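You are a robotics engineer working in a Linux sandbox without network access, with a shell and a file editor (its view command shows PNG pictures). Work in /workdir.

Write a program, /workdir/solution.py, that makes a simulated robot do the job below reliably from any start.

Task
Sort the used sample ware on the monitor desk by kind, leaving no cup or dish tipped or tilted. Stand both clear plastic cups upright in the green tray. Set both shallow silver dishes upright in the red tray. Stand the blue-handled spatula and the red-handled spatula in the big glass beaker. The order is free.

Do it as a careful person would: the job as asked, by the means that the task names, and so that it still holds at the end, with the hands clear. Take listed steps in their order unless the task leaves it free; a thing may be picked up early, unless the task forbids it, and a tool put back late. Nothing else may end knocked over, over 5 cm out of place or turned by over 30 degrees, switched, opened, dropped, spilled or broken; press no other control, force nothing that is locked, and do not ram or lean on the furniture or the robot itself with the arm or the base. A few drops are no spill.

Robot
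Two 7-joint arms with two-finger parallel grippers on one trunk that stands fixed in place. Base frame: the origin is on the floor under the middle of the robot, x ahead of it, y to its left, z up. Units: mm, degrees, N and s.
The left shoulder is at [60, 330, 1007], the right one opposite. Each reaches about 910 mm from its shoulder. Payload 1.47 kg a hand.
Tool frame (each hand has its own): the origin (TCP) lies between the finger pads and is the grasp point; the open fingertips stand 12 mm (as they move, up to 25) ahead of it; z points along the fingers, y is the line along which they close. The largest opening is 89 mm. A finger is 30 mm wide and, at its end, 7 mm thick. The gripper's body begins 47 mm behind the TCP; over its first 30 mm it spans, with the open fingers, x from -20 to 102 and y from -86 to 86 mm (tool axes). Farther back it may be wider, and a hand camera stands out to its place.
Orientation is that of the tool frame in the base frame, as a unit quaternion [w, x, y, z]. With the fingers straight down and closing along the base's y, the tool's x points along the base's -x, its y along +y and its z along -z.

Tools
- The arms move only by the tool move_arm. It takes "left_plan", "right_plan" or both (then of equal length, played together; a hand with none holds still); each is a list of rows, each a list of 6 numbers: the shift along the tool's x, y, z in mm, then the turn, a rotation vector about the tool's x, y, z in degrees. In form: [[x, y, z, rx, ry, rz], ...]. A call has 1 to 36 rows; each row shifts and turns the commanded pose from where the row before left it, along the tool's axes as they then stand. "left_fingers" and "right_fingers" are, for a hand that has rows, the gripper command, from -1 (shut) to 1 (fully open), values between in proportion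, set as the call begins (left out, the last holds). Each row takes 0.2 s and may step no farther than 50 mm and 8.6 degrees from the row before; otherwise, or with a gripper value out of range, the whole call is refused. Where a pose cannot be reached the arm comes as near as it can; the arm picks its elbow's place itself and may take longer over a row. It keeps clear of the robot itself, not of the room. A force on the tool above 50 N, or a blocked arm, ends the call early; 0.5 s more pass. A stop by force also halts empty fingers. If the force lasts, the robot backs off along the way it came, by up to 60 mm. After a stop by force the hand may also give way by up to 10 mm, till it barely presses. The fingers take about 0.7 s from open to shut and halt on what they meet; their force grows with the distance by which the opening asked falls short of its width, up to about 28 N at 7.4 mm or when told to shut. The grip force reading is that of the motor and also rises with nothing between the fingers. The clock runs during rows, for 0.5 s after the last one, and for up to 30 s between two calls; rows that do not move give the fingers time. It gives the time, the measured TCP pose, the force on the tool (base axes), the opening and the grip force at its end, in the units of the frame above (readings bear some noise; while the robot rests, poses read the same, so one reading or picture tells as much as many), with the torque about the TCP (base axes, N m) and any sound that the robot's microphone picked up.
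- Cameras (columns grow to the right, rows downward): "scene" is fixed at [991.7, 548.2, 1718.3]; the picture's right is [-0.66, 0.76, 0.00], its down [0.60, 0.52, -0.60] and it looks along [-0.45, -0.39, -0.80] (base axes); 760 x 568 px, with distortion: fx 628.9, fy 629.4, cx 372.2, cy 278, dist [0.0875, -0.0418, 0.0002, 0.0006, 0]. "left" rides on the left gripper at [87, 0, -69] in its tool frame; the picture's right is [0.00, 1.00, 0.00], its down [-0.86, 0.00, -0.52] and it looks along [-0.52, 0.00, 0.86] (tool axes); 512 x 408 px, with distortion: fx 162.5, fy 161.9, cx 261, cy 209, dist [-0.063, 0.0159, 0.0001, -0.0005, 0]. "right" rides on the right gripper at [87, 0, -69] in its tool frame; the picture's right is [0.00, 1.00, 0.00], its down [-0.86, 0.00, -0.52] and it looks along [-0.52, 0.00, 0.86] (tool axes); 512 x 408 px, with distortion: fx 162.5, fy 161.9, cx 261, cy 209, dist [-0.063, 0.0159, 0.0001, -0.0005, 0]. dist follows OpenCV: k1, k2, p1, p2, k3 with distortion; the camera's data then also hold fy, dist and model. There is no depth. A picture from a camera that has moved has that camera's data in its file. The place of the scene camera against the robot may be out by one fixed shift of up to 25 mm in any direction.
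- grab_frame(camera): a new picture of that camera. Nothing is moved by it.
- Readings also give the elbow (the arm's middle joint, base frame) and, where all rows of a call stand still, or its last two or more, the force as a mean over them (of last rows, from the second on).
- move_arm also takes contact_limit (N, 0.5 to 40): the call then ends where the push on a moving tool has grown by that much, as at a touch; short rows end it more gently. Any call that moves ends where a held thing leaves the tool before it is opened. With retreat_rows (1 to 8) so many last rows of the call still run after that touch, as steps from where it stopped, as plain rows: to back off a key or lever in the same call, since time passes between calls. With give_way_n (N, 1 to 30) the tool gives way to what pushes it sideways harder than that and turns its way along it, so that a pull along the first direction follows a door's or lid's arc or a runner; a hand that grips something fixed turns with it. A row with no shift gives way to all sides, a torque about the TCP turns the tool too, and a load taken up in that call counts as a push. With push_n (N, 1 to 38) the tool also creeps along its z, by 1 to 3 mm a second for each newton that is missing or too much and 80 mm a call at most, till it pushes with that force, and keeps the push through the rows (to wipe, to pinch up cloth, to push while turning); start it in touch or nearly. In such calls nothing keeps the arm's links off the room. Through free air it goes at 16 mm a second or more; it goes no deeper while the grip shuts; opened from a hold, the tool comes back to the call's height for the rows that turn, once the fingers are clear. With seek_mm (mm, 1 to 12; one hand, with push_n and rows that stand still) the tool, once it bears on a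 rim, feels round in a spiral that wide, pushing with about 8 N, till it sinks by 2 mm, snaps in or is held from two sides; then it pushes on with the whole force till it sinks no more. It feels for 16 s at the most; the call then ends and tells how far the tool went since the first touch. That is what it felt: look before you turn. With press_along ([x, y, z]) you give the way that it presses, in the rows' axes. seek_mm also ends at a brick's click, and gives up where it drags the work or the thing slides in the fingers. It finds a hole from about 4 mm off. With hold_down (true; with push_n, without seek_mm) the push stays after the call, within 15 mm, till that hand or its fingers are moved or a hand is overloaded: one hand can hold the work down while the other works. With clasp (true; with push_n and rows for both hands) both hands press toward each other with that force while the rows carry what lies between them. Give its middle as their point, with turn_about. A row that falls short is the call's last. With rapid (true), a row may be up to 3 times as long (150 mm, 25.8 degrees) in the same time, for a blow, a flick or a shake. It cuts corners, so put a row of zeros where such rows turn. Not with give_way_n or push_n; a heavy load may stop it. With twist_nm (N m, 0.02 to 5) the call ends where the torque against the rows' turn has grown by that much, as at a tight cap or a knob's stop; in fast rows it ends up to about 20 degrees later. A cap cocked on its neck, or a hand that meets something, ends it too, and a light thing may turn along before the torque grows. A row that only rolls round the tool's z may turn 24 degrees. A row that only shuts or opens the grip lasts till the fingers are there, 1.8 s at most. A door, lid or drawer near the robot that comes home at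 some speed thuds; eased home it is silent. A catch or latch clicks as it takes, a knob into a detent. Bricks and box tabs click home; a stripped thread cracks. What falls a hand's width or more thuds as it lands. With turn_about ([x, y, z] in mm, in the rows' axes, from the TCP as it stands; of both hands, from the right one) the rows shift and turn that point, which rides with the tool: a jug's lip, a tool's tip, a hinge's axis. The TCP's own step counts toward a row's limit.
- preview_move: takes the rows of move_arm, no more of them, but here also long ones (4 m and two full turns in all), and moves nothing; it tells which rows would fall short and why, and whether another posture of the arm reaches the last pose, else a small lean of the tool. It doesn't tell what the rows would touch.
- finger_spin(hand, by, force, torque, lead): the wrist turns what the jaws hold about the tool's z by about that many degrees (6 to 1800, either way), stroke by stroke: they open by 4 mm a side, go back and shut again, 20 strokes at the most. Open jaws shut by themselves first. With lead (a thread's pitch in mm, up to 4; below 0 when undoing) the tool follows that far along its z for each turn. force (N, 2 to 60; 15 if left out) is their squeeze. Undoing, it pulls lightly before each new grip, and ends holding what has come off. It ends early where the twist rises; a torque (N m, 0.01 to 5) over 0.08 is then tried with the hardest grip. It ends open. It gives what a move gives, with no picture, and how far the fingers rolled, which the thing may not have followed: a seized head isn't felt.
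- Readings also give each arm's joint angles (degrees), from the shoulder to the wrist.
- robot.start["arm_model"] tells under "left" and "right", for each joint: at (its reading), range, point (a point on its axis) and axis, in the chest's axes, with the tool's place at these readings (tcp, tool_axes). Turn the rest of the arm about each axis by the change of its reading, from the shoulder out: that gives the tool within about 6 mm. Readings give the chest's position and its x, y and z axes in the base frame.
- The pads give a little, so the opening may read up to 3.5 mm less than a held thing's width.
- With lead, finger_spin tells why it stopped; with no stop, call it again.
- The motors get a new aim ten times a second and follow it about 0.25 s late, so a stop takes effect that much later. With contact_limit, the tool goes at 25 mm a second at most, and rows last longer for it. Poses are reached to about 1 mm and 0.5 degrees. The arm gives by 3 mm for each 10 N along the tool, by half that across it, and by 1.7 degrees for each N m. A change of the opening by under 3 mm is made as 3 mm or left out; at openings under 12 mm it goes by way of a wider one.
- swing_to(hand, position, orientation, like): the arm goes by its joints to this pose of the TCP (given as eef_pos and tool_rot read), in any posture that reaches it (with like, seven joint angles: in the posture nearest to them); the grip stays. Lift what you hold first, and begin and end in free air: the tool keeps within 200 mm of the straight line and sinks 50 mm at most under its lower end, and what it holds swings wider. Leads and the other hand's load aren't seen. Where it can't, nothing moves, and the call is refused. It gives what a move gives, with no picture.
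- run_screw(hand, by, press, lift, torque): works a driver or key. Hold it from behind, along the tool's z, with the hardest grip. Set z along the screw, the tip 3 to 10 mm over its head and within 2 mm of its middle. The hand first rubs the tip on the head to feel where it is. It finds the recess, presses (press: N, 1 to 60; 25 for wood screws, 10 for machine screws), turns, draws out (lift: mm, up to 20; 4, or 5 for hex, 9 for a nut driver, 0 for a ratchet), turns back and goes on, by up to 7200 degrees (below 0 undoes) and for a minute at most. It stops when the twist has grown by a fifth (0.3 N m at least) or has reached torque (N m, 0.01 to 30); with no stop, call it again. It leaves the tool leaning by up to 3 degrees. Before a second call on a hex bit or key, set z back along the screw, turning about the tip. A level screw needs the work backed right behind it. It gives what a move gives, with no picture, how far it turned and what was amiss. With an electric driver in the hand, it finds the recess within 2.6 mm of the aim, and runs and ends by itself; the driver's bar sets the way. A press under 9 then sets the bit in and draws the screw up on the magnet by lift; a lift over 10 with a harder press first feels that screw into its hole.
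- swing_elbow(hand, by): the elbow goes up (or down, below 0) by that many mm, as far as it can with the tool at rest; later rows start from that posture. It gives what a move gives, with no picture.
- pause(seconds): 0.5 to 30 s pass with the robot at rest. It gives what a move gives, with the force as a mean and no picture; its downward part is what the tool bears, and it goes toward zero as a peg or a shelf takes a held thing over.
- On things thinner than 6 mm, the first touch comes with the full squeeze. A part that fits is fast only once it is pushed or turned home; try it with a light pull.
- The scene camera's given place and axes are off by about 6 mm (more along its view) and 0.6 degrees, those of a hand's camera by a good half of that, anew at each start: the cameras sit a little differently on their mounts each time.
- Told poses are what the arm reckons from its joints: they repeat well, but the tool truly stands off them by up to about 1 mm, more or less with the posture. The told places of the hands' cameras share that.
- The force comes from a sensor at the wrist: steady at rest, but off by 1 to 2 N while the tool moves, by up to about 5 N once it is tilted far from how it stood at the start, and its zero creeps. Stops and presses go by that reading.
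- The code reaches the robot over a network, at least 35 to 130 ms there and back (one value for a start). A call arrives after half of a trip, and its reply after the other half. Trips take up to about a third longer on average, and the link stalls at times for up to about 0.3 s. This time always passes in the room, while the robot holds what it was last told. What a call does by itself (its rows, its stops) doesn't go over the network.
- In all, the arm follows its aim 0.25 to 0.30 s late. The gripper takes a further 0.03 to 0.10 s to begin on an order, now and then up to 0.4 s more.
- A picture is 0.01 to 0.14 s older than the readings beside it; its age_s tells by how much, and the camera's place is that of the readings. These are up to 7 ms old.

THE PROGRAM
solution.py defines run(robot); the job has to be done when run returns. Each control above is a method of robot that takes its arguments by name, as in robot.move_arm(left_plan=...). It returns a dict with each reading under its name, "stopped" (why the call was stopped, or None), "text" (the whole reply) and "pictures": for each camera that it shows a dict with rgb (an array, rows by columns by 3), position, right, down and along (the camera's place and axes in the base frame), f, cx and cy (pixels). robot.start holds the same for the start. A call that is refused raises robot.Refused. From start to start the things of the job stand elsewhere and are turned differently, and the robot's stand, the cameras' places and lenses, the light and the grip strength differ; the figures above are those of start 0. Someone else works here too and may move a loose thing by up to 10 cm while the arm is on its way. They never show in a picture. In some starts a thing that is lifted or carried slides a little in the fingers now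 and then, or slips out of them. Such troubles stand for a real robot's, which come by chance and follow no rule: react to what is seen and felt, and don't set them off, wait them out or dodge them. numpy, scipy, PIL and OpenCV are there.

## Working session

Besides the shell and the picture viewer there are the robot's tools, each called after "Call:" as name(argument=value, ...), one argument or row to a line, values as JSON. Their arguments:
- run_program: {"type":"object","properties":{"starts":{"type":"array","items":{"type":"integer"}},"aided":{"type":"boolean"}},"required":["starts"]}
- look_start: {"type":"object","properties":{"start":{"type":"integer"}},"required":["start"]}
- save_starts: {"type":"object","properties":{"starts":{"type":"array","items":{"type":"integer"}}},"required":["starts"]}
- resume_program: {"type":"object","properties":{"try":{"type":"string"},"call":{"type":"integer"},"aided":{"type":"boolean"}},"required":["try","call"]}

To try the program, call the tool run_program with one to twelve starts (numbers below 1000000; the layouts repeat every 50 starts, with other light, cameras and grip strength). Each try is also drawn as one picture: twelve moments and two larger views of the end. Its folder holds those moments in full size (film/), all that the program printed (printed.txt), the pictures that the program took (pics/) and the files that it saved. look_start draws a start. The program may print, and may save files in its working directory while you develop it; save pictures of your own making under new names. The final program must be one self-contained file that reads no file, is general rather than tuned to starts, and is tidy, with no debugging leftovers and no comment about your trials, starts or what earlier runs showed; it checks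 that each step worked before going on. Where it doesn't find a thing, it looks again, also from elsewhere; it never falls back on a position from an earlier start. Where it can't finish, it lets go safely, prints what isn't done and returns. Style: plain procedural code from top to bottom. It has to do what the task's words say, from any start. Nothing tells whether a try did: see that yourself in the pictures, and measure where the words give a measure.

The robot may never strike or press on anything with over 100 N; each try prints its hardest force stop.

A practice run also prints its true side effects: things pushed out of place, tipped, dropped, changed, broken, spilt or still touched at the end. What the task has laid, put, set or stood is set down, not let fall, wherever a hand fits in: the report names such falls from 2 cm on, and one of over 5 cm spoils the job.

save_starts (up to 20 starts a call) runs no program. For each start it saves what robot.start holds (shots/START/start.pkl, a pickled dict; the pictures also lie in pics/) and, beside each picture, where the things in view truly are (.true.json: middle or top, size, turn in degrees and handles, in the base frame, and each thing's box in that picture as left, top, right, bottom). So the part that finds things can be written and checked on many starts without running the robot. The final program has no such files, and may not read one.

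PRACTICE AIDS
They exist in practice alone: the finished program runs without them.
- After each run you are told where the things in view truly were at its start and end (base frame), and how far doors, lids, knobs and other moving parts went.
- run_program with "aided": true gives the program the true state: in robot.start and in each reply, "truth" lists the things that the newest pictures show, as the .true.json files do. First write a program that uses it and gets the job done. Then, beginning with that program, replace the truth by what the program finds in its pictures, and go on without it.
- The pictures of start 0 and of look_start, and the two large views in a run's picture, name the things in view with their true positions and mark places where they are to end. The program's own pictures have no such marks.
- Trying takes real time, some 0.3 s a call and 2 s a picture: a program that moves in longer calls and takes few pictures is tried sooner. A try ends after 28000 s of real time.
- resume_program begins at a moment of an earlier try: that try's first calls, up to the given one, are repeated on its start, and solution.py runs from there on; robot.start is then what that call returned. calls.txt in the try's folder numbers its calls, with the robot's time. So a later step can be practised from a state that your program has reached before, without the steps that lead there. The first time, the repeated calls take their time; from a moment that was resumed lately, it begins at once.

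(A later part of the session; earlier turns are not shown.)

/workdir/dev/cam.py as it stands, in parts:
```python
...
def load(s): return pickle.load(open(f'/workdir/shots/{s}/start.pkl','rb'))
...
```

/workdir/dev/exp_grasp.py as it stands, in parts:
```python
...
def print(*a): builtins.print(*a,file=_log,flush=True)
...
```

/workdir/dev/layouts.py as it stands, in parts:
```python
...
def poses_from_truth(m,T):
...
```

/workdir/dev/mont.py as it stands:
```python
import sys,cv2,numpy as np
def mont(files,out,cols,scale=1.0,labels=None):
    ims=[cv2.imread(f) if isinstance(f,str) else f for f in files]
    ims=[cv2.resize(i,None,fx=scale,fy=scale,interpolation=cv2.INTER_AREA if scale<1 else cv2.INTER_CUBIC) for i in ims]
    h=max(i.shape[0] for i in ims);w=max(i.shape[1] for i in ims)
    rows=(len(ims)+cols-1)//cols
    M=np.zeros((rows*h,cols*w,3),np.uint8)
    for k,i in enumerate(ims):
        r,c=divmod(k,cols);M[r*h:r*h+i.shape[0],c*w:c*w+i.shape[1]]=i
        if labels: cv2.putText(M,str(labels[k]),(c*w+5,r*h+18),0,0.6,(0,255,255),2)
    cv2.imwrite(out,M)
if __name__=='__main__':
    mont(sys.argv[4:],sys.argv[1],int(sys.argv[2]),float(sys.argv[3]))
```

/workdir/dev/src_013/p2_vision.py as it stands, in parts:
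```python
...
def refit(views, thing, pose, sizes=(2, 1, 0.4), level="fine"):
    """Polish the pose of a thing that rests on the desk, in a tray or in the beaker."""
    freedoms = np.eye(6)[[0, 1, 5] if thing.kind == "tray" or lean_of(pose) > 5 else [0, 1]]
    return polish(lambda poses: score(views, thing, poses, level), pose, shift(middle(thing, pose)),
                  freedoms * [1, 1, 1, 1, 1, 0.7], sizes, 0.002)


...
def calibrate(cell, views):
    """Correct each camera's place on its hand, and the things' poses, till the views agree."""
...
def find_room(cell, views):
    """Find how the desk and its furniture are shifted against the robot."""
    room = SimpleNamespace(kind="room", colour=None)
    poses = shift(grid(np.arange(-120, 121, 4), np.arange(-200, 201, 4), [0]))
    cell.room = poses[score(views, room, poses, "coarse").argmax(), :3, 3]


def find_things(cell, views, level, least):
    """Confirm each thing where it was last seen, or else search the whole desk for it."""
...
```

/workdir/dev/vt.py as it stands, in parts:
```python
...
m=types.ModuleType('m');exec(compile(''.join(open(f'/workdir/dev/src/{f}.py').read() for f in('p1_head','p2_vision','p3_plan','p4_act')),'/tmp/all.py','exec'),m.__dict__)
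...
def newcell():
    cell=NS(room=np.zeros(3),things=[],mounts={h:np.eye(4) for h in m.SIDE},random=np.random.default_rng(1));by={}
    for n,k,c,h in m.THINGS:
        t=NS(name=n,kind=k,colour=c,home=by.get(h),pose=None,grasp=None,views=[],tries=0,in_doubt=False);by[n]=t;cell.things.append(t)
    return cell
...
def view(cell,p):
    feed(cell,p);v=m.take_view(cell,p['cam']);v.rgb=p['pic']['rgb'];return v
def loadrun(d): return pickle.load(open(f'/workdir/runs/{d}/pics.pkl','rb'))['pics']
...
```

Call:
run_program(
  starts=[50,51,52,53,54,55,56,57,58,59,60,61],
  aided=true,
)

```text
start 50: the program ran to its end; ended at 431 s after 194 calls; force stops 0; side effects: none; picture: runs/013_start50/film.png
truly, at the start (base frame, mm): tall sample cup middle [673.0, 30.0, 828.0], turned 77.0 degrees; passed tray top [626.0, 530.0, 788.0], turned 72.0 degrees; sample cup middle [638.0, 222.0, 821.0], turned -39.0 degrees; weighing dish middle [520.0, 150.0, 793.0], turned -90.0 degrees; rejected tray top [547.0, -336.0, 788.0], turned -74.0 degrees; weighing dish middle [710.0, -130.0, 793.0], turned -90.0 degrees; lab spatula middle [539.0, -32.0, 791.0], turned -97.0 degrees; mixing beaker middle [517.0, 305.0, 831.0], turned -37.0 degrees; lab spatula middle [604.0, -15.0, 791.0], turned 103.0 degrees; rejected tray middle [547.0, -336.0, 796.0], turned -74.0 degrees
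truly, at the end (base frame, mm): tall sample cup middle [645.0, 564.0, 831.0], turned 153.0 degrees; passed tray top [626.0, 530.0, 788.0], turned 72.0 degrees; sample cup middle [610.0, 496.0, 824.0], turned 37.0 degrees; weighing dish middle [522.0, -293.0, 795.0], turned -29.0 degrees; rejected tray top [547.0, -336.0, 788.0], turned -74.0 degrees; weighing dish middle [573.0, -374.0, 795.0], turned -90.0 degrees; lab spatula middle [521.0, 316.0, 855.0], turned -91.0 degrees; mixing beaker middle [517.0, 305.0, 831.0], turned -36.0 degrees; lab spatula middle [531.0, 306.0, 858.0], turned -145.0 degrees; melt flow tester start button middle [569.0, -692.0, 847.0], slid to -0.0 (shut 0.0, open 4.0); melt flow tester heat button middle [569.0, -726.0, 847.0], slid to -0.0 (shut 0.0, open 4.0); melt flow tester purge button middle [569.0, -760.0, 847.0], slid to -0.0 (shut 0.0, open 4.0)
truly, parts that move: die plug knob slides from 0 (shut) to 35 (open) mm: 0 at the start, 0 to 0 on the way, 0 at the end; melt flow tester start button slides from 0 (shut) to 4 (open) mm: -0 at the start, -0 to -0 on the way, -0 at the end; melt flow tester heat button slides from 0 (shut) to 4 (open) mm: -0 at the start, -0 to -0 on the way, -0 at the end; melt flow tester purge button slides from 0 (shut) to 4 (open) mm: -0 at the start, -0 to -0 on the way, -0 at the end; computer power button slides from 0 (shut) to 4 (open) mm: -0 at the start, -0 to -0 on the way, -0 at the end; melt flow tester cut button slides from 0 (shut) to 4 (open) mm: -0 at the start, -0 to -0 on the way, -0 at the end; melt flow tester power switch turns from 0 (shut) to 24 (open) degrees: -0 at the start, -0 to -0 on the way, -0 at the end; near chair seat turns from 0 (shut) to 360 (open) degrees: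 -0 at the start, -0 to -0 on the way, -0 at the end
All the ware is sorted.

start 51: the program ran to its end; ended at 421 s after 190 calls; force stops 0; side effects: none; picture: runs/013_start51/film.png
truly, at the start (base frame, mm): tall sample cup middle [607.0, -31.0, 828.0], turned -85.0 degrees; passed tray top [678.0, 356.0, 788.0], turned -133.0 degrees; sample cup middle [614.0, 43.0, 821.0], turned 3.0 degrees; weighing dish middle [520.0, 50.0, 793.0], turned -90.0 degrees; rejected tray top [526.0, -411.0, 788.0], turned -47.0 degrees; weighing dish middle [710.0, -230.0, 793.0], turned -90.0 degrees; lab spatula middle [516.0, -220.0, 791.0], turned -28.0 degrees; mixing beaker middle [748.0, 10.0, 831.0], turned 156.0 degrees; lab spatula middle [504.0, -105.0, 791.0], turned 148.0 degrees
truly, at the end (base frame, mm): tall sample cup middle [690.0, 392.0, 831.0], turned -55.0 degrees; passed tray top [678.0, 356.0, 788.0], turned -133.0 degrees; sample cup middle [657.0, 324.0, 824.0], turned 93.0 degrees; weighing dish middle [506.0, -369.0, 795.0], turned -149.0 degrees; rejected tray top [526.0, -411.0, 788.0], turned -47.0 degrees; weighing dish middle [546.0, -454.0, 795.0], turned -105.0 degrees; lab spatula middle [748.0, 20.0, 855.0], turned -91.0 degrees; mixing beaker middle [748.0, 10.0, 831.0], turned 156.0 degrees; lab spatula middle [760.0, 13.0, 856.0], turned 166.0 degrees; rejected tray middle [526.0, -411.0, 796.0], turned -47.0 degrees; die plug knob middle [712.0, -744.0, 1052.0], slid to 0.0 (shut 0.0, open 35.0)
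truly, parts that move: die plug knob slides from 0 (shut) to 35 (open) mm: 0 at the start, 0 to 0 on the way, 0 at the end; computer power button slides from 0 (shut) to 4 (open) mm: -0 at the start, -0 to -0 on the way, -0 at the end; melt flow tester start button slides from 0 (shut) to 4 (open) mm: -0 at the start, -0 to -0 on the way, -0 at the end; melt flow tester heat button slides from 0 (shut) to 4 (open) mm: -0 at the start, -0 to -0 on the way, -0 at the end; near chair seat turns from 0 (shut) to 360 (open) degrees: -0 at the start, -0 to -0 on the way, -0 at the end
All the ware is sorted.

start 52: the program ran to its end; ended at 432 s after 208 calls; force stops 0; side effects: none; picture: runs/013_start52/film.png
truly, at the start (base frame, mm): tall sample cup middle [592.0, 47.0, 828.0], turned 70.0 degrees; passed tray top [634.0, 415.0, 788.0], turned -179.0 degrees; sample cup middle [612.0, 202.0, 821.0], turned 152.0 degrees; weighing dish middle [481.0, 190.0, 793.0], turned 176.0 degrees; rejected tray top [500.0, -356.0, 788.0], turned -85.0 degrees; weighing dish middle [710.0, -130.0, 793.0], turned -90.0 degrees; lab spatula middle [530.0, 30.0, 791.0], turned -90.0 degrees; mixing beaker middle [767.0, 45.0, 831.0], turned -87.0 degrees; lab spatula middle [637.0, -29.0, 791.0], turned -164.0 degrees
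truly, at the end (base frame, mm): tall sample cup middle [675.0, 407.0, 831.0], turned 70.0 degrees; passed tray top [634.0, 415.0, 788.0], turned -179.0 degrees; sample cup middle [597.0, 413.0, 824.0], turned 152.0 degrees; weighing dish middle [483.0, -315.0, 795.0], turned -138.0 degrees; rejected tray top [500.0, -356.0, 788.0], turned -85.0 degrees; weighing dish middle [519.0, -400.0, 795.0], turned -136.0 degrees; lab spatula middle [778.0, 42.0, 855.0], turned -175.0 degrees; mixing beaker middle [768.0, 44.0, 831.0], turned -85.0 degrees; lab spatula middle [768.0, 33.0, 856.0], turned 120.0 degrees; melt flow tester start button middle [569.0, -692.0, 847.0], slid to -0.0 (shut 0.0, open 4.0); rejected tray middle [500.0, -356.0, 796.0], turned -85.0 degrees; melt flow tester heat button middle [569.0, -726.0, 847.0], slid to -0.0 (shut 0.0, open 4.0); melt flow tester purge button middle [569.0, -760.0, 847.0], slid to -0.0 (shut 0.0, open 4.0)
truly, parts that move: die plug knob slides from 0 (shut) to 35 (open) mm: 0 at the start, 0 to 0 on the way, 0 at the end; melt flow tester start button slides from 0 (shut) to 4 (open) mm: -0 at the start, -0 to -0 on the way, -0 at the end; melt flow tester heat button slides from 0 (shut) to 4 (open) mm: -0 at the start, -0 to -0 on the way, -0 at the end; melt flow tester purge button slides from 0 (shut) to 4 (open) mm: -0 at the start, -0 to -0 on the way, -0 at the end; computer power button slides from 0 (shut) to 4 (open) mm: -0 at the start, -0 to -0 on the way, -0 at the end; melt flow tester cut button slides from 0 (shut) to 4 (open) mm: -0 at the start, -0 to -0 on the way, -0 at the end; melt flow tester power switch turns from 0 (shut) to 24 (open) degrees: -0 at the start, -0 to -0 on the way, -0 at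 the end; near chair seat turns from 0 (shut) to 360 (open) degrees: -0 at the start, -0 to -0 on the way, -0 at the end
All the ware is sorted.

start 53: the program ran to its end; ended at 427 s after 195 calls; force stops 0; side effects: none; picture: runs/013_start53/film.png
truly, at the start (base frame, mm): tall sample cup middle [674.0, 53.0, 828.0], turned -166.0 degrees; passed tray top [620.0, 504.0, 788.0], turned -15.0 degrees; sample cup middle [662.0, 225.0, 821.0], turned -132.0 degrees; weighing dish middle [501.0, 177.0, 793.0], turned 5.0 degrees; rejected tray top [517.0, -292.0, 788.0], turned -95.0 degrees; weighing dish middle [710.0, -130.0, 793.0], turned -90.0 degrees; lab spatula middle [568.0, -78.0, 791.0], turned -178.0 degrees; mixing beaker middle [756.0, 187.0, 831.0], turned 96.0 degrees; lab spatula middle [587.0, 86.0, 791.0], turned 104.0 degrees; rejected tray middle [517.0, -292.0, 796.0], turned -95.0 degrees
truly, at the end (base frame, mm): tall sample cup middle [588.0, 523.0, 831.0], turned -152.0 degrees; passed tray top [620.0, 504.0, 788.0], turned -15.0 degrees; sample cup middle [654.0, 487.0, 824.0], turned -132.0 degrees; weighing dish middle [506.0, -245.0, 795.0], turned 96.0 degrees; rejected tray top [517.0, -292.0, 788.0], turned -95.0 degrees; weighing dish middle [526.0, -339.0, 795.0], turned -107.0 degrees; lab spatula middle [762.0, 196.0, 854.0], turned -138.0 degrees; mixing beaker middle [756.0, 187.0, 831.0], turned 96.0 degrees; lab spatula middle [764.0, 179.0, 855.0], turned 114.0 degrees; melt flow tester start button middle [569.0, -692.0, 847.0], slid to -0.0 (shut 0.0, open 4.0); melt flow tester heat button middle [569.0, -726.0, 847.0], slid to -0.0 (shut 0.0, open 4.0); melt flow tester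 purge button middle [569.0, -760.0, 847.0], slid to -0.0 (shut 0.0, open 4.0)
truly, parts that move: die plug knob slides from 0 (shut) to 35 (open) mm: 0 at the start, 0 to 0 on the way, 0 at the end; melt flow tester start button slides from 0 (shut) to 4 (open) mm: -0 at the start, -0 to -0 on the way, -0 at the end; melt flow tester heat button slides from 0 (shut) to 4 (open) mm: -0 at the start, -0 to -0 on the way, -0 at the end; melt flow tester purge button slides from 0 (shut) to 4 (open) mm: -0 at the start, -0 to -0 on the way, -0 at the end; computer power button slides from 0 (shut) to 4 (open) mm: -0 at the start, -0 to -0 on the way, -0 at the end; melt flow tester cut button slides from 0 (shut) to 4 (open) mm: -0 at the start, -0 to -0 on the way, -0 at the end; melt flow tester power switch turns from 0 (shut) to 24 (open) degrees: -0 at the start, -0 to -0 on the way, -0 at the end; near chair seat turns from 0 (shut) to 360 (open) degrees: -0 at the start, -0 to -0 on the way, -0 at the end
All the ware is sorted.

start 54: the simulator could not run this start; take another

start 55: the program ran to its end; ended at 403 s after 191 calls; force stops 0; side effects: none; picture: runs/013_start55/film.png
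truly, at the start (base frame, mm): tall sample cup middle [636.0, 43.0, 828.0], turned 23.0 degrees; passed tray top [581.0, 458.0, 788.0], turned -139.0 degrees; sample cup middle [674.0, 176.0, 821.0], turned 1.0 degrees; weighing dish middle [525.0, 211.0, 793.0], turned 90.0 degrees; rejected tray top [585.0, -369.0, 788.0], turned -179.0 degrees; weighing dish middle [710.0, -130.0, 793.0], turned -90.0 degrees; lab spatula middle [528.0, 5.0, 791.0], turned 52.0 degrees; mixing beaker middle [777.0, 381.0, 831.0], turned -98.0 degrees; lab spatula middle [524.0, -129.0, 791.0], turned 39.0 degrees; passed tray middle [581.0, 458.0, 796.0], turned -139.0 degrees
truly, at the end (base frame, mm): tall sample cup middle [617.0, 477.0, 831.0], turned 23.0 degrees; passed tray top [581.0, 458.0, 788.0], turned -139.0 degrees; sample cup middle [549.0, 439.0, 824.0], turned 45.0 degrees; weighing dish middle [631.0, -377.0, 795.0], turned -28.0 degrees; rejected tray top [585.0, -369.0, 788.0], turned -179.0 degrees; weighing dish middle [540.0, -386.0, 795.0], turned 167.0 degrees; lab spatula middle [782.0, 371.0, 854.0], turned 102.0 degrees; mixing beaker middle [777.0, 381.0, 831.0], turned -98.0 degrees; lab spatula middle [780.0, 391.0, 854.0], turned -116.0 degrees; melt flow tester start button middle [569.0, -692.0, 847.0], slid to -0.0 (shut 0.0, open 4.0); melt flow tester heat button middle [569.0, -726.0, 847.0], slid to -0.0 (shut 0.0, open 4.0); passed tray middle [581.0, 458.0, 796.0], turned -139.0 degrees; melt flow tester purge button middle [569.0, -760.0, 847.0], slid to -0.0 (shut 0.0, open 4.0)
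truly, parts that move: die plug knob slides from 0 (shut) to 35 (open) mm: 0 at the start, 0 to 0 on the way, 0 at the end; melt flow tester start button slides from 0 (shut) to 4 (open) mm: -0 at the start, -0 to -0 on the way, -0 at the end; melt flow tester heat button slides from 0 (shut) to 4 (open) mm: -0 at the start, -0 to -0 on the way, -0 at the end; melt flow tester purge button slides from 0 (shut) to 4 (open) mm: -0 at the start, -0 to -0 on the way, -0 at the end; computer power button slides from 0 (shut) to 4 (open) mm: -0 at the start, -0 to -0 on the way, -0 at the end; melt flow tester cut button slides from 0 (shut) to 4 (open) mm: -0 at the start, -0 to -0 on the way, -0 at the end; melt flow tester power switch turns from 0 (shut) to 24 (open) degrees: -0 at the start, -0 to -0 on the way, -0 at the end; near chair seat turns from 0 (shut) to 360 (open) degrees: -0 at the start, -0 to -0 on the way, -0 at the end
All the ware is sorted.

start 56: the simulator could not run this start; take another

start 57: the program ran to its end; ended at 539 s after 259 calls; force stops 0; side effects: none; picture: runs/013_start57/film.png
truly, at the start (base frame, mm): tall sample cup middle [673.0, 10.0, 828.0], turned -90.0 degrees; passed tray top [547.0, 382.0, 788.0], turned 177.0 degrees; sample cup middle [655.0, 158.0, 821.0], turned -70.0 degrees; weighing dish middle [564.0, 210.0, 793.0], turned -4.0 degrees; rejected tray top [666.0, -310.0, 788.0], turned 86.0 degrees; weighing dish middle [710.0, -130.0, 793.0], turned -90.0 degrees; lab spatula middle [549.0, 34.0, 791.0], turned 176.0 degrees; mixing beaker middle [715.0, 348.0, 831.0], turned -166.0 degrees; lab spatula middle [540.0, -79.0, 791.0], turned 33.0 degrees; passed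 tray middle [547.0, 382.0, 796.0], turned 177.0 degrees
truly, at the end (base frame, mm): tall sample cup middle [508.0, 375.0, 831.0], turned -102.0 degrees; passed tray top [547.0, 382.0, 788.0], turned 177.0 degrees; sample cup middle [586.0, 383.0, 824.0], turned -56.0 degrees; weighing dish middle [678.0, -265.0, 795.0], turned -78.0 degrees; rejected tray top [666.0, -310.0, 788.0], turned 86.0 degrees; weighing dish middle [680.0, -355.0, 795.0], turned -120.0 degrees; lab spatula middle [717.0, 358.0, 855.0], turned -114.0 degrees; mixing beaker middle [715.0, 348.0, 831.0], turned -166.0 degrees; lab spatula middle [726.0, 343.0, 855.0], turned 139.0 degrees; melt flow tester start button middle [569.0, -692.0, 847.0], slid to -0.0 (shut 0.0, open 4.0); melt flow tester heat button middle [569.0, -726.0, 847.0], slid to -0.0 (shut 0.0, open 4.0); passed tray middle [547.0, 382.0, 796.0], turned 177.0 degrees; melt flow tester purge button middle [569.0, -760.0, 847.0], slid to -0.0 (shut 0.0, open 4.0)
truly, parts that move: die plug knob slides from 0 (shut) to 35 (open) mm: 0 at the start, 0 to 0 on the way, 0 at the end; melt flow tester start button slides from 0 (shut) to 4 (open) mm: -0 at the start, -0 to -0 on the way, -0 at the end; melt flow tester heat button slides from 0 (shut) to 4 (open) mm: -0 at the start, -0 to -0 on the way, -0 at the end; melt flow tester purge button slides from 0 (shut) to 4 (open) mm: -0 at the start, -0 to -0 on the way, -0 at the end; computer power button slides from 0 (shut) to 4 (open) mm: -0 at the start, -0 to -0 on the way, -0 at the end; melt flow tester cut button slides from 0 (shut) to 4 (open) mm: -0 at the start, -0 to -0 on the way, -0 at the end; melt flow tester power switch turns from 0 (shut) to 24 (open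) degrees: -0 at the start, -0 to -0 on the way, -0 at the end; near chair seat turns from 0 (shut) to 360 (open) degrees: -0 at the start, -0 to -0 on the way, -0 at the end
All the ware is sorted.

start 58: the program ran to its end; ended at 440 s after 197 calls; force stops 0; side effects: none; picture: runs/013_start58/film.png
truly, at the start (base frame, mm): tall sample cup middle [663.0, 126.0, 828.0], turned 91.0 degrees; passed tray top [570.0, 548.0, 788.0], turned 163.0 degrees; sample cup middle [674.0, 192.0, 821.0], turned 57.0 degrees; weighing dish middle [520.0, 150.0, 793.0], turned -90.0 degrees; rejected tray top [663.0, -372.0, 788.0], turned -90.0 degrees; weighing dish middle [710.0, -130.0, 793.0], turned -90.0 degrees; lab spatula middle [530.0, 30.0, 791.0], turned -90.0 degrees; mixing beaker middle [770.0, 268.0, 831.0], turned -66.0 degrees; lab spatula middle [458.0, -104.0, 791.0], turned 100.0 degrees
truly, at the end (base frame, mm): tall sample cup middle [609.0, 545.0, 831.0], turned 151.0 degrees; passed tray top [570.0, 548.0, 788.0], turned 163.0 degrees; sample cup middle [532.0, 555.0, 824.0], turned -136.0 degrees; weighing dish middle [681.0, -324.0, 795.0], turned -165.0 degrees; rejected tray top [663.0, -372.0, 788.0], turned -90.0 degrees; weighing dish middle [680.0, -417.0, 795.0], turned -117.0 degrees; lab spatula middle [779.0, 274.0, 855.0], turned -126.0 degrees; mixing beaker middle [770.0, 268.0, 831.0], turned -66.0 degrees; lab spatula middle [775.0, 258.0, 854.0], turned 132.0 degrees; melt flow tester start button middle [569.0, -692.0, 847.0], slid to -0.0 (shut 0.0, open 4.0); passed tray middle [570.0, 548.0, 796.0], turned 163.0 degrees; melt flow tester heat button middle [569.0, -726.0, 847.0],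 slid to -0.0 (shut 0.0, open 4.0); melt flow tester purge button middle [569.0, -760.0, 847.0], slid to -0.0 (shut 0.0, open 4.0)
truly, parts that move: die plug knob slides from 0 (shut) to 35 (open) mm: 0 at the start, 0 to 0 on the way, 0 at the end; melt flow tester start button slides from 0 (shut) to 4 (open) mm: -0 at the start, -0 to -0 on the way, -0 at the end; melt flow tester heat button slides from 0 (shut) to 4 (open) mm: -0 at the start, -0 to -0 on the way, -0 at the end; melt flow tester purge button slides from 0 (shut) to 4 (open) mm: -0 at the start, -0 to -0 on the way, -0 at the end; computer power button slides from 0 (shut) to 4 (open) mm: -0 at the start, -0 to -0 on the way, -0 at the end; melt flow tester cut button slides from 0 (shut) to 4 (open) mm: -0 at the start, -0 to -0 on the way, -0 at the end; melt flow tester power switch turns from 0 (shut) to 24 (open) degrees: -0 at the start, -0 to -0 on the way, -0 at the end; near chair seat turns from 0 (shut) to 360 (open) degrees: -0 at the start, -0 to -0 on the way, -0 at the end
All the ware is sorted.

start 59: the simulator could not run this start; take another

start 60: the simulator could not run this start; take another

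start 61: the program ran to its end; ended at 1671 s after 717 calls; force stops 0; side effects: beaker tipped; beaker was pushed out of place; picture: runs/013_start61/film.png
truly, at the start (base frame, mm): tall sample cup middle [659.0, -45.0, 828.0], turned 117.0 degrees; passed tray top [534.0, 343.0, 788.0], turned -25.0 degrees; sample cup middle [628.0, 175.0, 821.0], turned -165.0 degrees; weighing dish middle [520.0, 150.0, 793.0], turned -90.0 degrees; rejected tray top [673.0, -331.0, 788.0], turned 111.0 degrees; weighing dish middle [710.0, -130.0, 793.0], turned -90.0 degrees; lab spatula middle [559.0, 46.0, 791.0], turned 25.0 degrees; mixing beaker middle [730.0, 343.0, 831.0], turned -103.0 degrees; lab spatula middle [530.0, -50.0, 791.0], turned 0.0 degrees; die plug knob middle [713.0, -644.0, 1052.0], slid to 0.0 (shut 0.0, open 35.0); melt flow tester start button middle [569.0, -692.0, 847.0], slid to -0.0 (shut 0.0, open 4.0); passed tray middle [534.0, 343.0, 796.0], turned -25.0 degrees; melt flow tester heat button middle [569.0, -726.0, 847.0], slid to -0.0 (shut 0.0, open 4.0); melt flow tester purge button middle [569.0, -760.0, 847.0], slid to -0.0 (shut 0.0, open 4.0); melt flow tester cut button middle [569.0, -794.0, 847.0], slid to -0.0 (shut 0.0, open 4.0); melt flow tester power switch middle [568.0, -827.0, 846.0], turned to -0.0 degrees (shut 0.0, open 24.0)
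truly, at the end (base frame, mm): tall sample cup middle [659.0, -45.0, 828.0], turned 117.0 degrees; passed tray top [493.0, 346.0, 788.0], turned -25.0 degrees; sample cup middle [466.0, 375.0, 824.0], turned 178.0 degrees; weighing dish middle [671.0, -283.0, 795.0], turned -165.0 degrees; rejected tray top [673.0, -331.0, 788.0], turned 111.0 degrees; weighing dish middle [679.0, -377.0, 795.0], turned 150.0 degrees; lab spatula middle [631.0, 135.0, 790.0], turned -126.0 degrees; mixing beaker middle [544.0, 45.0, 819.0], turned 115.0 degrees; lab spatula middle [576.0, 61.0, 797.0], turned -146.0 degrees; die plug knob middle [713.0, -644.0, 1052.0], slid to 0.0 (shut 0.0, open 35.0); melt flow tester start button middle [569.0, -692.0, 847.0], slid to -0.0 (shut 0.0, open 4.0); passed tray middle [493.0, 346.0, 796.0], turned -25.0 degrees; melt flow tester heat button middle [569.0, -726.0, 847.0], slid to -0.0 (shut 0.0, open 4.0); melt flow tester purge button middle [569.0, -760.0, 847.0], slid to -0.0 (shut 0.0, open 4.0)
truly, parts that move: die plug knob slides from 0 (shut) to 35 (open) mm: 0 at the start, 0 to 0 on the way, 0 at the end; melt flow tester start button slides from 0 (shut) to 4 (open) mm: -0 at the start, -0 to -0 on the way, -0 at the end; melt flow tester heat button slides from 0 (shut) to 4 (open) mm: -0 at the start, -0 to -0 on the way, -0 at the end; melt flow tester purge button slides from 0 (shut) to 4 (open) mm: -0 at the start, -0 to -0 on the way, -0 at the end; melt flow tester cut button slides from 0 (shut) to 4 (open) mm: -0 at the start, -0 to -0 on the way, -0 at the end; melt flow tester power switch turns from 0 (shut) to 24 (open) degrees: -0 at the start, -0 to -0 on the way, -0 at the end; computer power button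 slides from 0 (shut) to 4 (open) mm: -0 at the start, -0 to -0 on the way, -0 at the end; near chair seat turns from 0 (shut) to 360 (open) degrees: -0 at the start, -0 to -0 on the way, -0 at the end
Not done: short cup, red spatula, blue spatula
```

```bash
cd /workdir; ls runs | grep 013; grep -v "^ *#.*\(move\|pic\|swin\) [a-z0-9]* [^(]*$" runs/013_start61/log.txt | cut -c1-330 | head -150
```

```text
013_start50
013_start51
013_start52
013_start53
013_start54
013_start55
013_start56
013_start57
013_start58
013_start59
013_start60
013_start61
> survey 
 #15 t24 swin r [422, -492, 1081] [21, -33, -35, 126, -19, 71, -7] gap 88.8  red(673,-331,796 y111 t0)
< survey  green tray:(535,344,785 l0) r0.92 e1 red tray:(674,-332,785 l0) r1.00 e1 beaker:(730,342,831 l0) r0.69 e1 tall cup:(624,173,828 l0) r0.45 e220 short cup:(662,-42,821 l0) r0.37 e220 first dish:(519,150,792 l0) r0.67 e1 second dish:(712,-131,792 l0) r0.55 e2 red spatula:(488,-50,791 l90) r0.76 e1 blue spatula:(521,27,791
< plan_pick tall cup True left cost 5.1 z [ 16.8  -4.5 -98.5] x [ 95.1 -25.5  17.4] (6s)
> take tall cup
    ~ tall cup   (624,173,828 l0) r0.19 e221
    ~ tall cup   (624,173,828 l0) r0.16 e221
 #37 t83 move l [624, 173, 859]  gap 44.1  cup(628,172,821 y-165 t0)
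    ~ tall cup  MOVED 7 (631,173,828 l0) r0.52 e219
< take tall cup False (2s)
< plan_pick tall cup True left cost 5.3 z [ 12.3 -12.3 -98.5] x [ 69.6 -69.6  17.4] (6s)
> take tall cup
    ~ tall cup   (632,172,828 l0) r0.42 e219
    ~ tall cup   (632,172,828 l0) r0.35 e219
 #50 t104 move l [632, 172, 858]  gap 44.4  cup(630,174,821 y-165 t1)
    ~ tall cup  MOVED 4 (630,168,828 l0) r0.53 e215
< take tall cup False (2s)
< plan_pick tall cup True left cost 5.0 z [ 12.3 -12.3 -98.5] x [ 69.6 -69.6  17.4] (8s)
> take tall cup
    ~ tall cup   (630,168,828 l0) r0.51 e215
    ~ tall cup   (630,168,828 l0) r0.41 e215
    ~ tall cup   (629,167,828 l0) r0.51 e215
< take tall cup False (2s)
> survey 
< survey  green tray:(535,343,785 l0) r0.92 e1 red tray:(674,-332,785 l0) r1.01 e1 beaker:(731,342,831 l0) r0.67 e1 tall cup:(624,170,828 l0) r0.42 e218 short cup:(662,-42,821 l0) r0.38 e217 first dish:(519,150,792 l0) r0.67 e1 second dish:(711,-131,792 l0) r0.61 e1 red spatula:(487,-51,791 l90) r0.74 e1 blue spatula:(521,27,791
< plan_pick tall cup True left cost 5.5 z [  8.7 -15.  -98.5] x [ 49.2 -85.3  17.4] (9s)
> take tall cup
    ~ tall cup   (624,170,828 l0) r0.30 e218
 #103 t213 move l [620, 176, 902]  gap 70.5  cup(670,148,821 y-165 t0)
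 #104 pic 32 left cup(695,133,821 y-165 t0)
    ~ tall cup DOUBT  (624,170,828 l0) r0.03 e218
< take tall cup False (1s)
> survey 
< survey  green tray:(535,343,785 l0) r0.92 e1 red tray:(674,-332,785 l0) r1.01 e1 beaker:(731,342,831 l0) r0.66 e1 tall cup:(691,133,828 l0) r0.42 e181 short cup:(663,-44,821 l0) r0.38 e180 first dish:(519,150,792 l0) r0.66 e1 second dish:(711,-131,792 l0) r0.63 e1 red spatula:(487,-51,791 l90) r0.75 e1 blue spatula:(521,27,791
< plan_pick tall cup True left cost 5.5 z [ 12.3 -12.3 -98.5] x [ 69.6 -69.6  17.4] (7s)
> take tall cup
    ~ tall cup   (691,133,828 l0) r0.18 e181
    ~ tall cup   (691,133,828 l0) r0.14 e181
    ~ tall cup   (691,133,828 l0) r0.21 e181
    ~ tall cup  MOVED 7 (695,127,828 l0) r0.56 e176
< take tall cup False (2s)
> survey 
< survey  green tray:(535,343,785 l0) r0.91 e1 red tray:(674,-332,785 l0) r1.00 e1 beaker:(731,342,831 l0) r0.66 e2 tall cup:(690,132,828 l0) r0.42 e180 short cup:(663,-45,821 l0) r0.37 e179 first dish:(519,149,792 l0) r0.66 e1 second dish:(711,-131,792 l0) r0.60 e1 red spatula:(487,-51,791 l90) r0.75 e1 blue spatula:(521,27,791
< plan_pick tall cup True left cost 4.9 z [ 12.3 -12.3 -98.5] x [ 69.6 -69.6  17.4] (14s)
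> take tall cup
    ~ tall cup   (690,132,828 l0) r0.19 e180
    ~ tall cup   (690,132,828 l0) r0.14 e180
    ~ short cup  MOVED 29 (646,-67,821 l0) r0.51 e205
    ~ tall cup   (690,132,828 l0) r0.22 e180
 #192 t426 move l [690, 132, 858]  gap 44.7  cup(693,130,821 y-166 t1)
    ~ tall cup  MOVED 7 (694,126,828 l0) r0.54 e174
< take tall cup False (3s)
> survey 
< survey  green tray:(535,343,785 l0) r0.91 e1 red tray:(674,-332,785 l0) r1.01 e1 beaker:(731,342,831 l0) r0.66 e1 tall cup:(689,131,828 l0) r0.42 e178 short cup:(663,-44,821 l0) r0.37 e177 first dish:(519,149,792 l0) r0.66 e1 second dish:(711,-131,792 l0) r0.61 e2 red spatula:(487,-51,791 l90) r0.75 e1 blue spatula:(521,27,791
< plan_pick tall cup True left cost 5.3 z [  8.7 -15.  -98.5] x [ 49.2 -85.3  17.4] (13s)
> take tall cup
    ~ tall cup   (689,131,828 l0) r0.14 e179
    ~ tall cup  MOVED 6 (693,126,828 l0) r0.50 e174
    ~ short cup  MOVED 9 (659,-52,821 l0) r0.42 e186
    ~ tall cup   (692,126,828 l0) r0.34 e174
< take tall cup True (2s)
> put tall cup
 #238 t526 move l [693, 126, 897]  gap 43.2  cup(693,130,860 y-166 t2)
 > carry left tall cup True
  #240 t531 move l [585, 265, 896]  gap 43.2  cup(585,268,859 y-175 t2)
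  #242 t535 move l [504, 367, 897]  gap 43.2  cup(504,371,860 y179 t2)
 < carry left tall cup True [503.1 368.1 788. ] (2s)
 > set_down left tall cup
  #245 t540 move l [504, 368, 861] [3, 3, -11, 133, 15, 43, -95] gap 43.2 STOP 11 (left hand): the force on the tool changed by as much as was asked; F[0.3, 0.2, 0.3] cup(504,371,825 y179 t2)
 < set_down left tall cup True (0s)
 #246 t542 move l [504, 368, 861]  gap 60.0  cup(505,372,824 y178 t0)
    ~ tall cup   (505,365,831 l0) r0.42 e438
< put tall cup home=True doubt=False (3s)
< plan_pick short cup True left cost 6.1 z [ 12.3 -12.3 -98.5] x [ 69.6 -69.6  17.4] (12s)
> take short cup
    ~ short cup  MOVED 9 (655,-44,821 l0) r0.50 e442
    ~ short cup  MOVED 5 (652,-40,821 l0) r0.53 e437
    ~ short cup   (652,-39,821 l0) r0.35 e437
    ~ short cup  MOVED 7 (658,-43,821 l0) r0.44 e442
< take short cup False (2s)
< plan_pick short cup True left cost 6.8 z [  8.7 -15.  -98.5] x [ 49.2 -85.3  17.4] (11s)
> take short cup
    ~ short cup   (658,-43,821 l0) r0.45 e442
    ~ short cup  MOVED 6 (654,-39,821 l0) r0.58 e437
    ~ short cup   (654,-39,821 l0) r0.29 e437
    ~ short cup  MOVED 6 (659,-42,821 l0) r0.48 e442
< take short cup False (3s)
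< plan_pick short cup True left cost 7.7 z [ 16.8   4.5 -98.5] x [95.1 25.5 17.4] (12s)
> take short cup
    ~ short cup  MOVED 5 (655,-45,821 l0) r0.40 e443
    ~ short cup   (655,-45,821 l0) r0.18 e443
    ~ short cup   (655,-45,821 l0) r0.42 e443
< take short cup False (2s)
> survey 
< survey  green tray:(535,343,785 l0) r0.89 e1 red tray:(674,-332,785 l0) r1.01 e1 beaker:(731,342,831 l0) r0.67 e1 tall cup:(507,368,830 l0) r0.36 e440 short cup:(663,-45,821 l0) r0.35 e446 first dish:(519,149,792 l0) r0.67 e1 second dish:(711,-131,792 l0) r0.61 e1 red spatula:(487,-51,791 l90) r0.75 e1 blue spatula:(521,27,791
< plan_pick short cup True left cost 7.5 z [  4.5 -16.8 -98.5] x [ 25.5 -95.1  17.4] (13s)
> take short cup
    ~ short cup   (661,-42,821 l0) r0.40 e443
    ~ short cup   (661,-42,821 l0) r0.28 e443
    ~ short cup  MOVED 12 (653,-32,821 l0) r0.45 e431
< take short cup False (2s)
> survey 
< survey  green tray:(535,343,785 l0) r0.89 e1 red tray:(674,-332,785 l0) r1.01 e1 beaker:(731,342,831 l0) r0.68 e1 tall cup:(507,368,830 l0) r0.35 e440 short cup:(664,-45,821 l0) r0.37 e446 first dish:(519,149,792 l0) r0.67 e1 second dish:(711,-131,792 l0) r0.61 e1 red spatula:(488,-51,791 l90) r0.75 e1 blue spatula:(521,27,791
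< plan_pick short cup True left cost 7.2 z [  8.7 -15.  -98.5] x [ 49.2 -85.3  17.4] (12s)
> take short cup
    ~ short cup   (664,-45,821 l0) r0.18 e446
    ~ short cup  MOVED 13 (653,-38,821 l0) r0.59 e436
    ~ short cup   (652,-37,821 l0) r0.40 e434
    ~ short cup  MOVED 9 (659,-43,821 l0) r0.49 e442
< take short cup False (3s)
> survey 
< survey  green tray:(535,343,785 l0) r0.88 e1 red tray:(674,-332,785 l0) r1.01 e1 beaker:(731,342,831 l0) r0.67 e1 tall cup:(507,368,830 l0) r0.35 e440 short cup:(662,-42,821 l0) r0.36 e443 first dish:(519,150,792 l0) r0.66 e1 second dish:(711,-131,792 l0) r0.61 e1 red spatula:(487,-51,791 l90) r0.75 e1 blue spatula:(521,27,791
< plan_pick short cup True left cost 6.9 z [ 15.   -8.7 -98.5] x [ 85.3 -49.2  17.4] (12s)
> take short cup
    ~ short cup  MOVED 13 (649,-42,821 l0) r0.50 e438
    ~ short cup   (649,-41,821 l0) r0.35 e437
    ~ short cup  MOVED 8 (655,-46,821 l0) r0.40 e444
< take short cup False (3s)
> survey 
< survey  green tray:(535,343,785 l0) r0.89 e1 red tray:(674,-332,785 l0) r1.00 e1 beaker:(731,341,831 l0) r0.67 e2 tall cup:(507,368,830 l0) r0.36 e440 short cup:(663,-44,821 l0) r0.36 e446 first dish:(519,149,792 l0) r0.66 e1 second dish:(711,-131,792 l0) r0.61 e2 red spatula:(487,-51,791 l90) r0.74 e1 blue spatula:(521,27,791
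< plan_pick short cup True left cost 6.4 z [ 15.   -8.7 -98.5] x [ 85.3 -49.2  17.4] (12s)
> take short cup
    ~ short cup  MOVED 15 (649,-42,821 l0) r0.53 e438
    ~ short cup   (649,-41,821 l0) r0.36 e438
    ~ short cup  MOVED 8 (655,-46,821 l0) r0.41 e444
< take short cup False (3s)
> survey 
< survey  green tray:(535,343,785 l0) r0.89 e1 red tray:(674,-332,785 l0) r1.01 e1 beaker:(731,342,831 l0) r0.67 e2 tall cup:(507,368,830 l0) r0.36 e440 short cup:(663,-44,821 l0) r0.36 e445 first dish:(519,149,792 l0) r0.67 e1 second dish:(711,-131,792 l0) r0.61 e1 red spatula:(487,-51,791 l90) r0.75 e1 blue spatula:(521,27,791
< plan_pick short cup True left cost 6.4 z [ 12.3 -12.3 -98.5] x [ 69.6 -69.6  17.4] (12s)
> take short cup
    ~ short cup   (662,-43,821 l0) r0.22 e443
    ~ short cup  MOVED 12 (651,-39,821 l0) r0.58 e437
    ~ short cup   (651,-39,821 l0) r0.38 e437
    ~ short cup  MOVED 8 (658,-42,821 l0) r0.46 e442
< take short cup False (2s)
> survey 
< survey  green tray:(535,343,785 l0) r0.89 e1 red tray:(674,-332,785 l0) r1.01 e1 beaker:(731,342,831 l0) r0.67 e2 tall cup:(507,368,830 l0) r0.36 e440 short cup:(662,-43,821 l0) r0.36 e444 first dish:(519,150,792 l0) r0.66 e1 second dish:(711,-131,792 l0) r0.62 e1 red spatula:(487,-51,791 l90) r0.75 e1 blue spatula:(521,27,791
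< plan_pick first dish True right cost 13.2 z [-17.1  29.6 -94. ] x [86.6 50.   0. ] (6s)
< plan_pick second dish True right cost 11.9 z [ 29.6  17.1 -94. ] x [-50.   86.6   0. ] (6s)
< plan_pick red spatula True left cost 16.3 z [   0.    0. -100.] x [100.    0.2   0. ] (9s)
< plan_pick blue spatula True left cost 12.4 z [ 23.4  11.  -96.6] x [87.4 41.1 25.9] (11s)
> take second dish
    ~ second dish   (711,-131,792 l0) r0.58 e2
    ~ second dish   (711,-130,792 l0) r0.49 e1
    ~ second dish   (711,-130,792 l0) r0.40 e1
< take second dish True (1s)
> put second dish
 #552 t1257 move r [670, -154, 852]  gap 5.7  dish(710,-130,831 y-90 t1)
 > carry right second dish True
  #554 t1263 move r [603, -248, 853] [52, 23, -41, 118, -4, 34, -24] gap 5.7  dish(636,-281,831 y-167 t1)
```

```bash
cd /workdir; grep -v "^ *#.*\(move\|pic\|swin\) [a-z0-9]* [^(]*$" runs/013_start61/log.txt | cut -c1-420 | sed -n '151,330p' | grep -v plan_pick; cat runs/013_start54/log.txt | tail -3; ls -la runs/013_start54; free -g
```

```text
  #556 t1267 move r [677, -331, 852]  gap 5.7  dish(679,-378,831 y150 t1)
 < carry right second dish True [ 677.4 -379.7  788. ] (2s)
 > set_down right second dish
  #559 t1272 move r [678, -331, 818] [38, 48, -42, 88, 12, 55, -1] gap 5.7 STOP 11 (right hand): the force on the tool changed by as much as was asked F[1.1, 0.4, -0.2] dish(679,-377,796 y150 t1)
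 < set_down right second dish True (0s)
    ~ second dish  MOVED 98 (680,-378,796 l0) r0.64 e2
< put second dish home=True doubt=False (3s)
> take first dish
    ~ first dish   (520,149,792 l0) r0.69 e1
    ~ first dish   (520,149,792 l0) r0.64 e1
 #572 t1320 move r [532, 102, 814]  gap 21.9 STOP 9 (right hand): the force on the tool changed by as much as was asked; F[1.2, 0.4, -0.4] 
    ~ green tray  MOVED 4 (536,340,785 l0) r0.54 e4
    ~ first dish   (520,149,792 l0) r0.56 e1
 #574 t1323 move r [532, 101, 814]  gap 5.1  dish(520,146,793 y-90 t0)
< take first dish True (2s)
> put first dish
 #575 t1325 move r [532, 101, 852]  gap 5.1  dish(519,146,830 y-90 t0)
 > carry right first dish True
  #577 t1333 move r [556, -212, 851] [23, 10, -12, 131, 33, 28, 22] gap 5.1  dish(584,-175,830 y-144 t0)
  #579 t1337 move r [630, -306, 852]  gap 5.1  dish(670,-283,831 y-166 t0)
 < carry right first dish True [ 673.2 -282.7  788. ] (2s)
 > set_down right first dish
  #582 t1342 move r [631, -306, 817] [18, 24, -17, 119, 39, 26, 29] gap 5.1 STOP 11 (right hand): the force on the tool changed by as much as was asked F[1.0, 0.2, -0.5] dish(671,-283,796 y-165 t0)
 < set_down right first dish True (0s)
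    ~ first dish  MOVED 69 (670,-284,796 l0) r0.58 e2
< put first dish home=True doubt=False (3s)
> take blue spatula
    ~ blue spatula   (521,26,791 l90) r0.67 e2
    ~ blue spatula   (520,26,791 l90) r0.70 e2
    ~ blue spatula   (520,26,791 l90) r0.60 e2
< take blue spatula True (2s)
> put blue spatula
 #599 t1390 move l [509, 22, 852]  gap 14.1  spat(559,46,828 y25 t0)
 > carry left blue spatula True
  #601 t1398 move l [674, 229, 1004] [5, 19, -7, 95, 44, 61, 89] gap 14.1  spat(668,243,946 y111 t52)
  #603 t1402 move l [733, 340, 1030]  gap 14.1  spat(738,337,971 y146 t72)
 < carry left blue spatula True [719.6 349.7 791. ] (2s)
 > set_down left blue spatula
  #606 t1411 move l [735, 338, 921] [-4, 26, -4, 105, 91, 36, 64] gap 14.1 STOP 29 (left hand): the force on the tool changed by as much as was asked; F[0.7, 0.4, -0.5] spat(741,335,862 y145 t72)
 < set_down left blue spatula True (0s)
 #607 t1413 move l [735, 338, 921]  gap 30.0  spat(738,336,855 y136 t56)
    ~ blue spatula  MOVED 26 (755,319,890 l34) r0.63 e1
< put blue spatula home=True doubt=False (4s)
> take red spatula
    ~ red spatula   (487,-51,791 l90) r0.75 e1
    ~ red spatula   (487,-51,791 l90) r0.73 e1
    ~ red spatula   (487,-51,791 l90) r0.63 e1
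< take red spatula True (1s)
> put red spatula
 #621 t1444 move l [482, -51, 850]  gap 14.1  spat(530,-51,829 y0 t0)
 > carry left red spatula True
  #623 t1453 move l [595, 313, 966] [24, 21, -3, 100, -49, 81, -57] gap 14.1  spat(594,303,913 y-96 t54)
     ~ blue spatula  MOVED 20 (752,314,891 l33) r0.57 e6
 < carry left red spatula True None (3s)
 > carry left red spatula True
  #626 t1463 move l [720, 243, 1000] [27, 37, -3, 77, -61, 78, -70] gap 14.1  spat(719,242,946 y-115 t63)
  #628 t1467 move l [724, 352, 1022]  gap 14.1  spat(731,357,970 y-141 t74)
 < carry left red spatula True [711.3 340.1 791. ] (3s)
 > set_down left red spatula
  #630 t1470 move l [726, 351, 1023]  gap 14.1  spat(733,357,970 y-140 t75)
  #631 t1475 move l [725, 352, 941] [20, 25, -12, 110, -105, 45, -45] gap 14.1 STOP 22 (left hand): the force on the tool changed by as much as was asked; F[0.1, -0.3, -0.5] spat(732,358,889 y-141 t75)
  #632 t1477 move l [725, 352, 941]  gap 14.1 STOP 2 (left hand): the force on the tool changed by as much as was asked;  F[-0.1, -0.2, -0.3] 
 < set_down left red spatula False (0s)
 > carry left red spatula True
 < carry left red spatula True [711.2 340.2 791. ] (2s)
 > set_down left red spatula
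  #638 t1492 move l [725, 351, 941] [19, 25, -12, 110, -105, 45, -45] gap 14.1 STOP 22 (left hand): the force on the tool changed by as much as was asked; F[0.4, 0.1, -0.3] 
  #639 t1494 move l [724, 351, 941]  gap 14.1 STOP 2 (left hand): the force on the tool changed by as much as was asked;  F[0.4, -0.1, 0.1] 
 < set_down left red spatula False (0s)
 > carry left red spatula True
 < carry left red spatula True [711.2 340.1 791. ] (2s)
 > set_down left red spatula
  #645 t1509 move l [725, 351, 942] [19, 25, -11, 110, -105, 45, -45] gap 14.1 STOP 22 (left hand): the force on the tool changed by as much as was asked; F[0.5, -0.2, -0.3] 
  #646 t1511 move l [725, 351, 942]  gap 14.1 STOP 2 (left hand): the force on the tool changed by as much as was asked;  F[0.6, -0.2, -0.1] 
 < set_down left red spatula False (0s)
 > carry left red spatula False
  #649 t1519 move l [642, 239, 900] [13, 18, 2, 111, -34, 40, -102] gap 14.1  cup(466,375,824 y178 t0) spat(624,212,858 y175 t46) beaker(596,209,841 y-70 t30) spat(617,219,856 y-140 t28) green(493,346,796 y-25 t0)
     ~ green tray  MOVED 41 (496,343,785 l0) r0.54 e5
     ~ tall cup DOUBT  (507,369,830 l0) r-0.03 e441
 < carry left red spatula False None (3s)
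    ~ tall cup DOUBT  (507,369,830 l0) r-0.04 e441
 > carry left red spatula False
  #652 t1526 move l [634, 197, 878]  gap 14.1  spat(606,171,791 y-158 t180) beaker(572,153,819 y-60 t88) spat(604,173,844 y-141 t16)
  #653 pic 214 left beaker(570,155,819 y-60 t88)
     ~ tall cup DOUBT  (507,369,830 l0) r-0.02 e441
  #654 t1531 move l [611, 90, 844]  gap 14.1  spat(631,135,791 y-123 t180) beaker(547,44,820 y106 t88) spat(574,60,824 y-141 t3)
     ~ tall cup DOUBT  (507,369,830 l0) r-0.01 e441
 < carry left red spatula False [517.2  12.2 791. ] (3s)
 > set_down left red spatula
  #657 t1536 move l [611, 90, 818]  gap 14.1 STOP 9 (left hand): the force on the tool changed by as much as was asked;  F[0.5, 0.5, 0.3] spat(631,135,790 y-124 t174) beaker(545,41,820 y115 t88) spat(574,60,799 y-141 t3)
 < set_down left red spatula True (0s)
 #658 t1538 move l [611, 90, 818]  gap 30.0  beaker(544,45,819 y115 t88) spat(576,61,797 y-146 t22)
    ~ tall cup DOUBT  (507,369,830 l0) r0.11 e441
    ~ red spatula  MOVED 11 (611,83,791 l90) r0.58 e23
< put red spatula home=False doubt=False (21s)
> survey 
< survey  green tray:(494,345,785 l0) r0.87 e1 red tray:(674,-332,785 l0) r0.98 e1 beaker:None tall cup:(467,370,830 l0) r0.38 e458 short cup:(663,-46,821 l0) r0.40 e465 first dish:(671,-283,796 l0) r0.65 e1 second dish:(680,-378,796 l0) r0.66 e2 red spatula:(612,84,791 l90) r0.56 e23 blue spatula:(656,169,791 l90) r0.65 e3 room [4. 0. 0.] (34s)
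cpu 696
 #166 pic 54 right 
 #167 t312 swin r [480, -40, 1020] [35, -10, 1, 127, -10, 39, 23] gap 14.7  
 #168 pic 55 right 
total 100
drwxr-xr-x  4 agent agent  4096 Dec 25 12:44 .
drwxr-xr-x 64 agent agent  4096 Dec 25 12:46 ..
drwxr-xr-x  2 agent agent 12288 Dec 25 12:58 .link
-rw-r--r--  1 agent agent 12679 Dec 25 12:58 log.txt
drwxr-xr-x  2 agent agent  4096 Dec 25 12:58 pics
-rw-r--r--  1 agent agent     0 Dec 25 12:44 printed.txt
-rw-r--r--  1 agent agent 58556 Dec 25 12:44 solution.py
               total        used        free      shared  buff/cache   available
Mem:               3           0           3           0           0           3
Swap:              0           0           0
```

```bash
cd /workdir; export OMP_NUM_THREADS=1 OPENBLAS_NUM_THREADS=1; cat > /tmp/t28.py <<'E'
import sys,glob; sys.path.insert(0,'/workdir/dev')
from vt import *
from numpy.linalg import norm,inv
for d in sys.argv[1:]:
    P=loadrun(d);cell=newcell();V=[view(cell,p) for p in P[:8]]
    T=poses_from_truth(m,[t for p in P[:8] for t in p['truth']])[0]
    C=[t for t in cell.things if t.kind in('beaker','tall cup','short cup')]
    def table(level):
        o=[]
        for true in C:
            o.append(true.name[:3]+':'+'/'.join('%.0f'%(100*(lambda r:r[1] if level=='coarse' else m.refit(V,t,r[0])[1])(m.refit(V,t,T[true.kind][0],(3,1.5),'coarse'))) for t in C))
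        return ' '.join(o)
    a=table('coarse');f=f'/tmp/cal_{d}.pkl'
    if not os.path.exists(f):
        m.find_room(cell,V);m.find_things(cell,V,'coarse',.36);m.calibrate(cell,V);m.find_things(cell,V,'fine',.36)
        pickle.dump((cell.mounts,cell.room,[t.pose for t in cell.things]),open(f,'wb'))
    cell.mounts=pickle.load(open(f,'rb'))[0];V=[view(cell,p) for p in P[:8]]
    print(d,'coarse',a,'| fine',table('fine'),flush=True)
E
(python /tmp/t28.py 013_start61 013_start50 013_start51 013_start52 012_start24 012_start22 012_start25 011_start13 > /tmp/o1 &  python /tmp/t28.py 013_start53 013_start55 013_start57 013_start58 012_start27 012_start29 011_start19 011_start22 > /tmp/o2; wait); cat /tmp/o1 /tmp/o2
```

```text
013_start61 coarse bea:66/16/24 tal:3/43/35 sho:20/50/64 | fine bea:69/18/22 tal:13/73/37 sho:22/46/78
013_start50 coarse bea:46/24/25 tal:18/60/44 sho:17/48/54 | fine bea:66/15/13 tal:18/74/44 sho:20/41/80
013_start51 coarse bea:53/28/34 tal:18/52/35 sho:20/47/49 | fine bea:72/16/18 tal:2/82/40 sho:15/44/79
013_start52 coarse bea:56/29/30 tal:16/56/43 sho:19/42/51 | fine bea:60/13/24 tal:15/82/40 sho:20/42/79
012_start24 coarse bea:56/24/24 tal:7/57/40 sho:15/47/54 | fine bea:72/18/27 tal:10/80/37 sho:15/34/73
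012_start22 coarse bea:61/22/26 tal:19/59/38 sho:21/52/63 | fine bea:70/13/29 tal:18/78/32 sho:16/37/76
012_start25 coarse bea:60/21/28 tal:16/52/38 sho:17/52/53 | fine bea:54/13/24 tal:16/76/37 sho:16/50/76
011_start13 coarse bea:55/27/24 tal:6/63/45 sho:19/43/59 | fine bea:63/24/17 tal:2/73/40 sho:19/43/74
013_start53 coarse bea:59/26/30 tal:6/62/45 sho:18/49/63 | fine bea:65/23/27 tal:3/76/45 sho:15/36/74
013_start55 coarse bea:40/11/27 tal:18/51/43 sho:17/46/53 | fine bea:63/23/29 tal:17/80/41 sho:20/46/78
013_start57 coarse bea:61/15/23 tal:4/58/42 sho:17/47/61 | fine bea:66/15/20 tal:14/73/41 sho:20/40/74
013_start58 coarse bea:50/25/27 tal:3/56/43 sho:16/42/56 | fine bea:66/22/26 tal:21/77/40 sho:20/42/70
012_start27 coarse bea:53/16/26 tal:15/62/42 sho:15/42/56 | fine bea:59/27/28 tal:12/67/34 sho:18/43/68
012_start29 coarse bea:54/25/26 tal:15/69/50 sho:17/41/67 | fine bea:59/23/21 tal:2/80/43 sho:23/40/79
011_start19 coarse bea:48/15/24 tal:11/57/46 sho:21/43/59 | fine bea:57/21/28 tal:15/75/40 sho:21/43/74
011_start22 coarse bea:61/23/28 tal:3/57/38 sho:20/51/64 | fine bea:67/22/23 tal:16/76/33 sho:16/37/78
```

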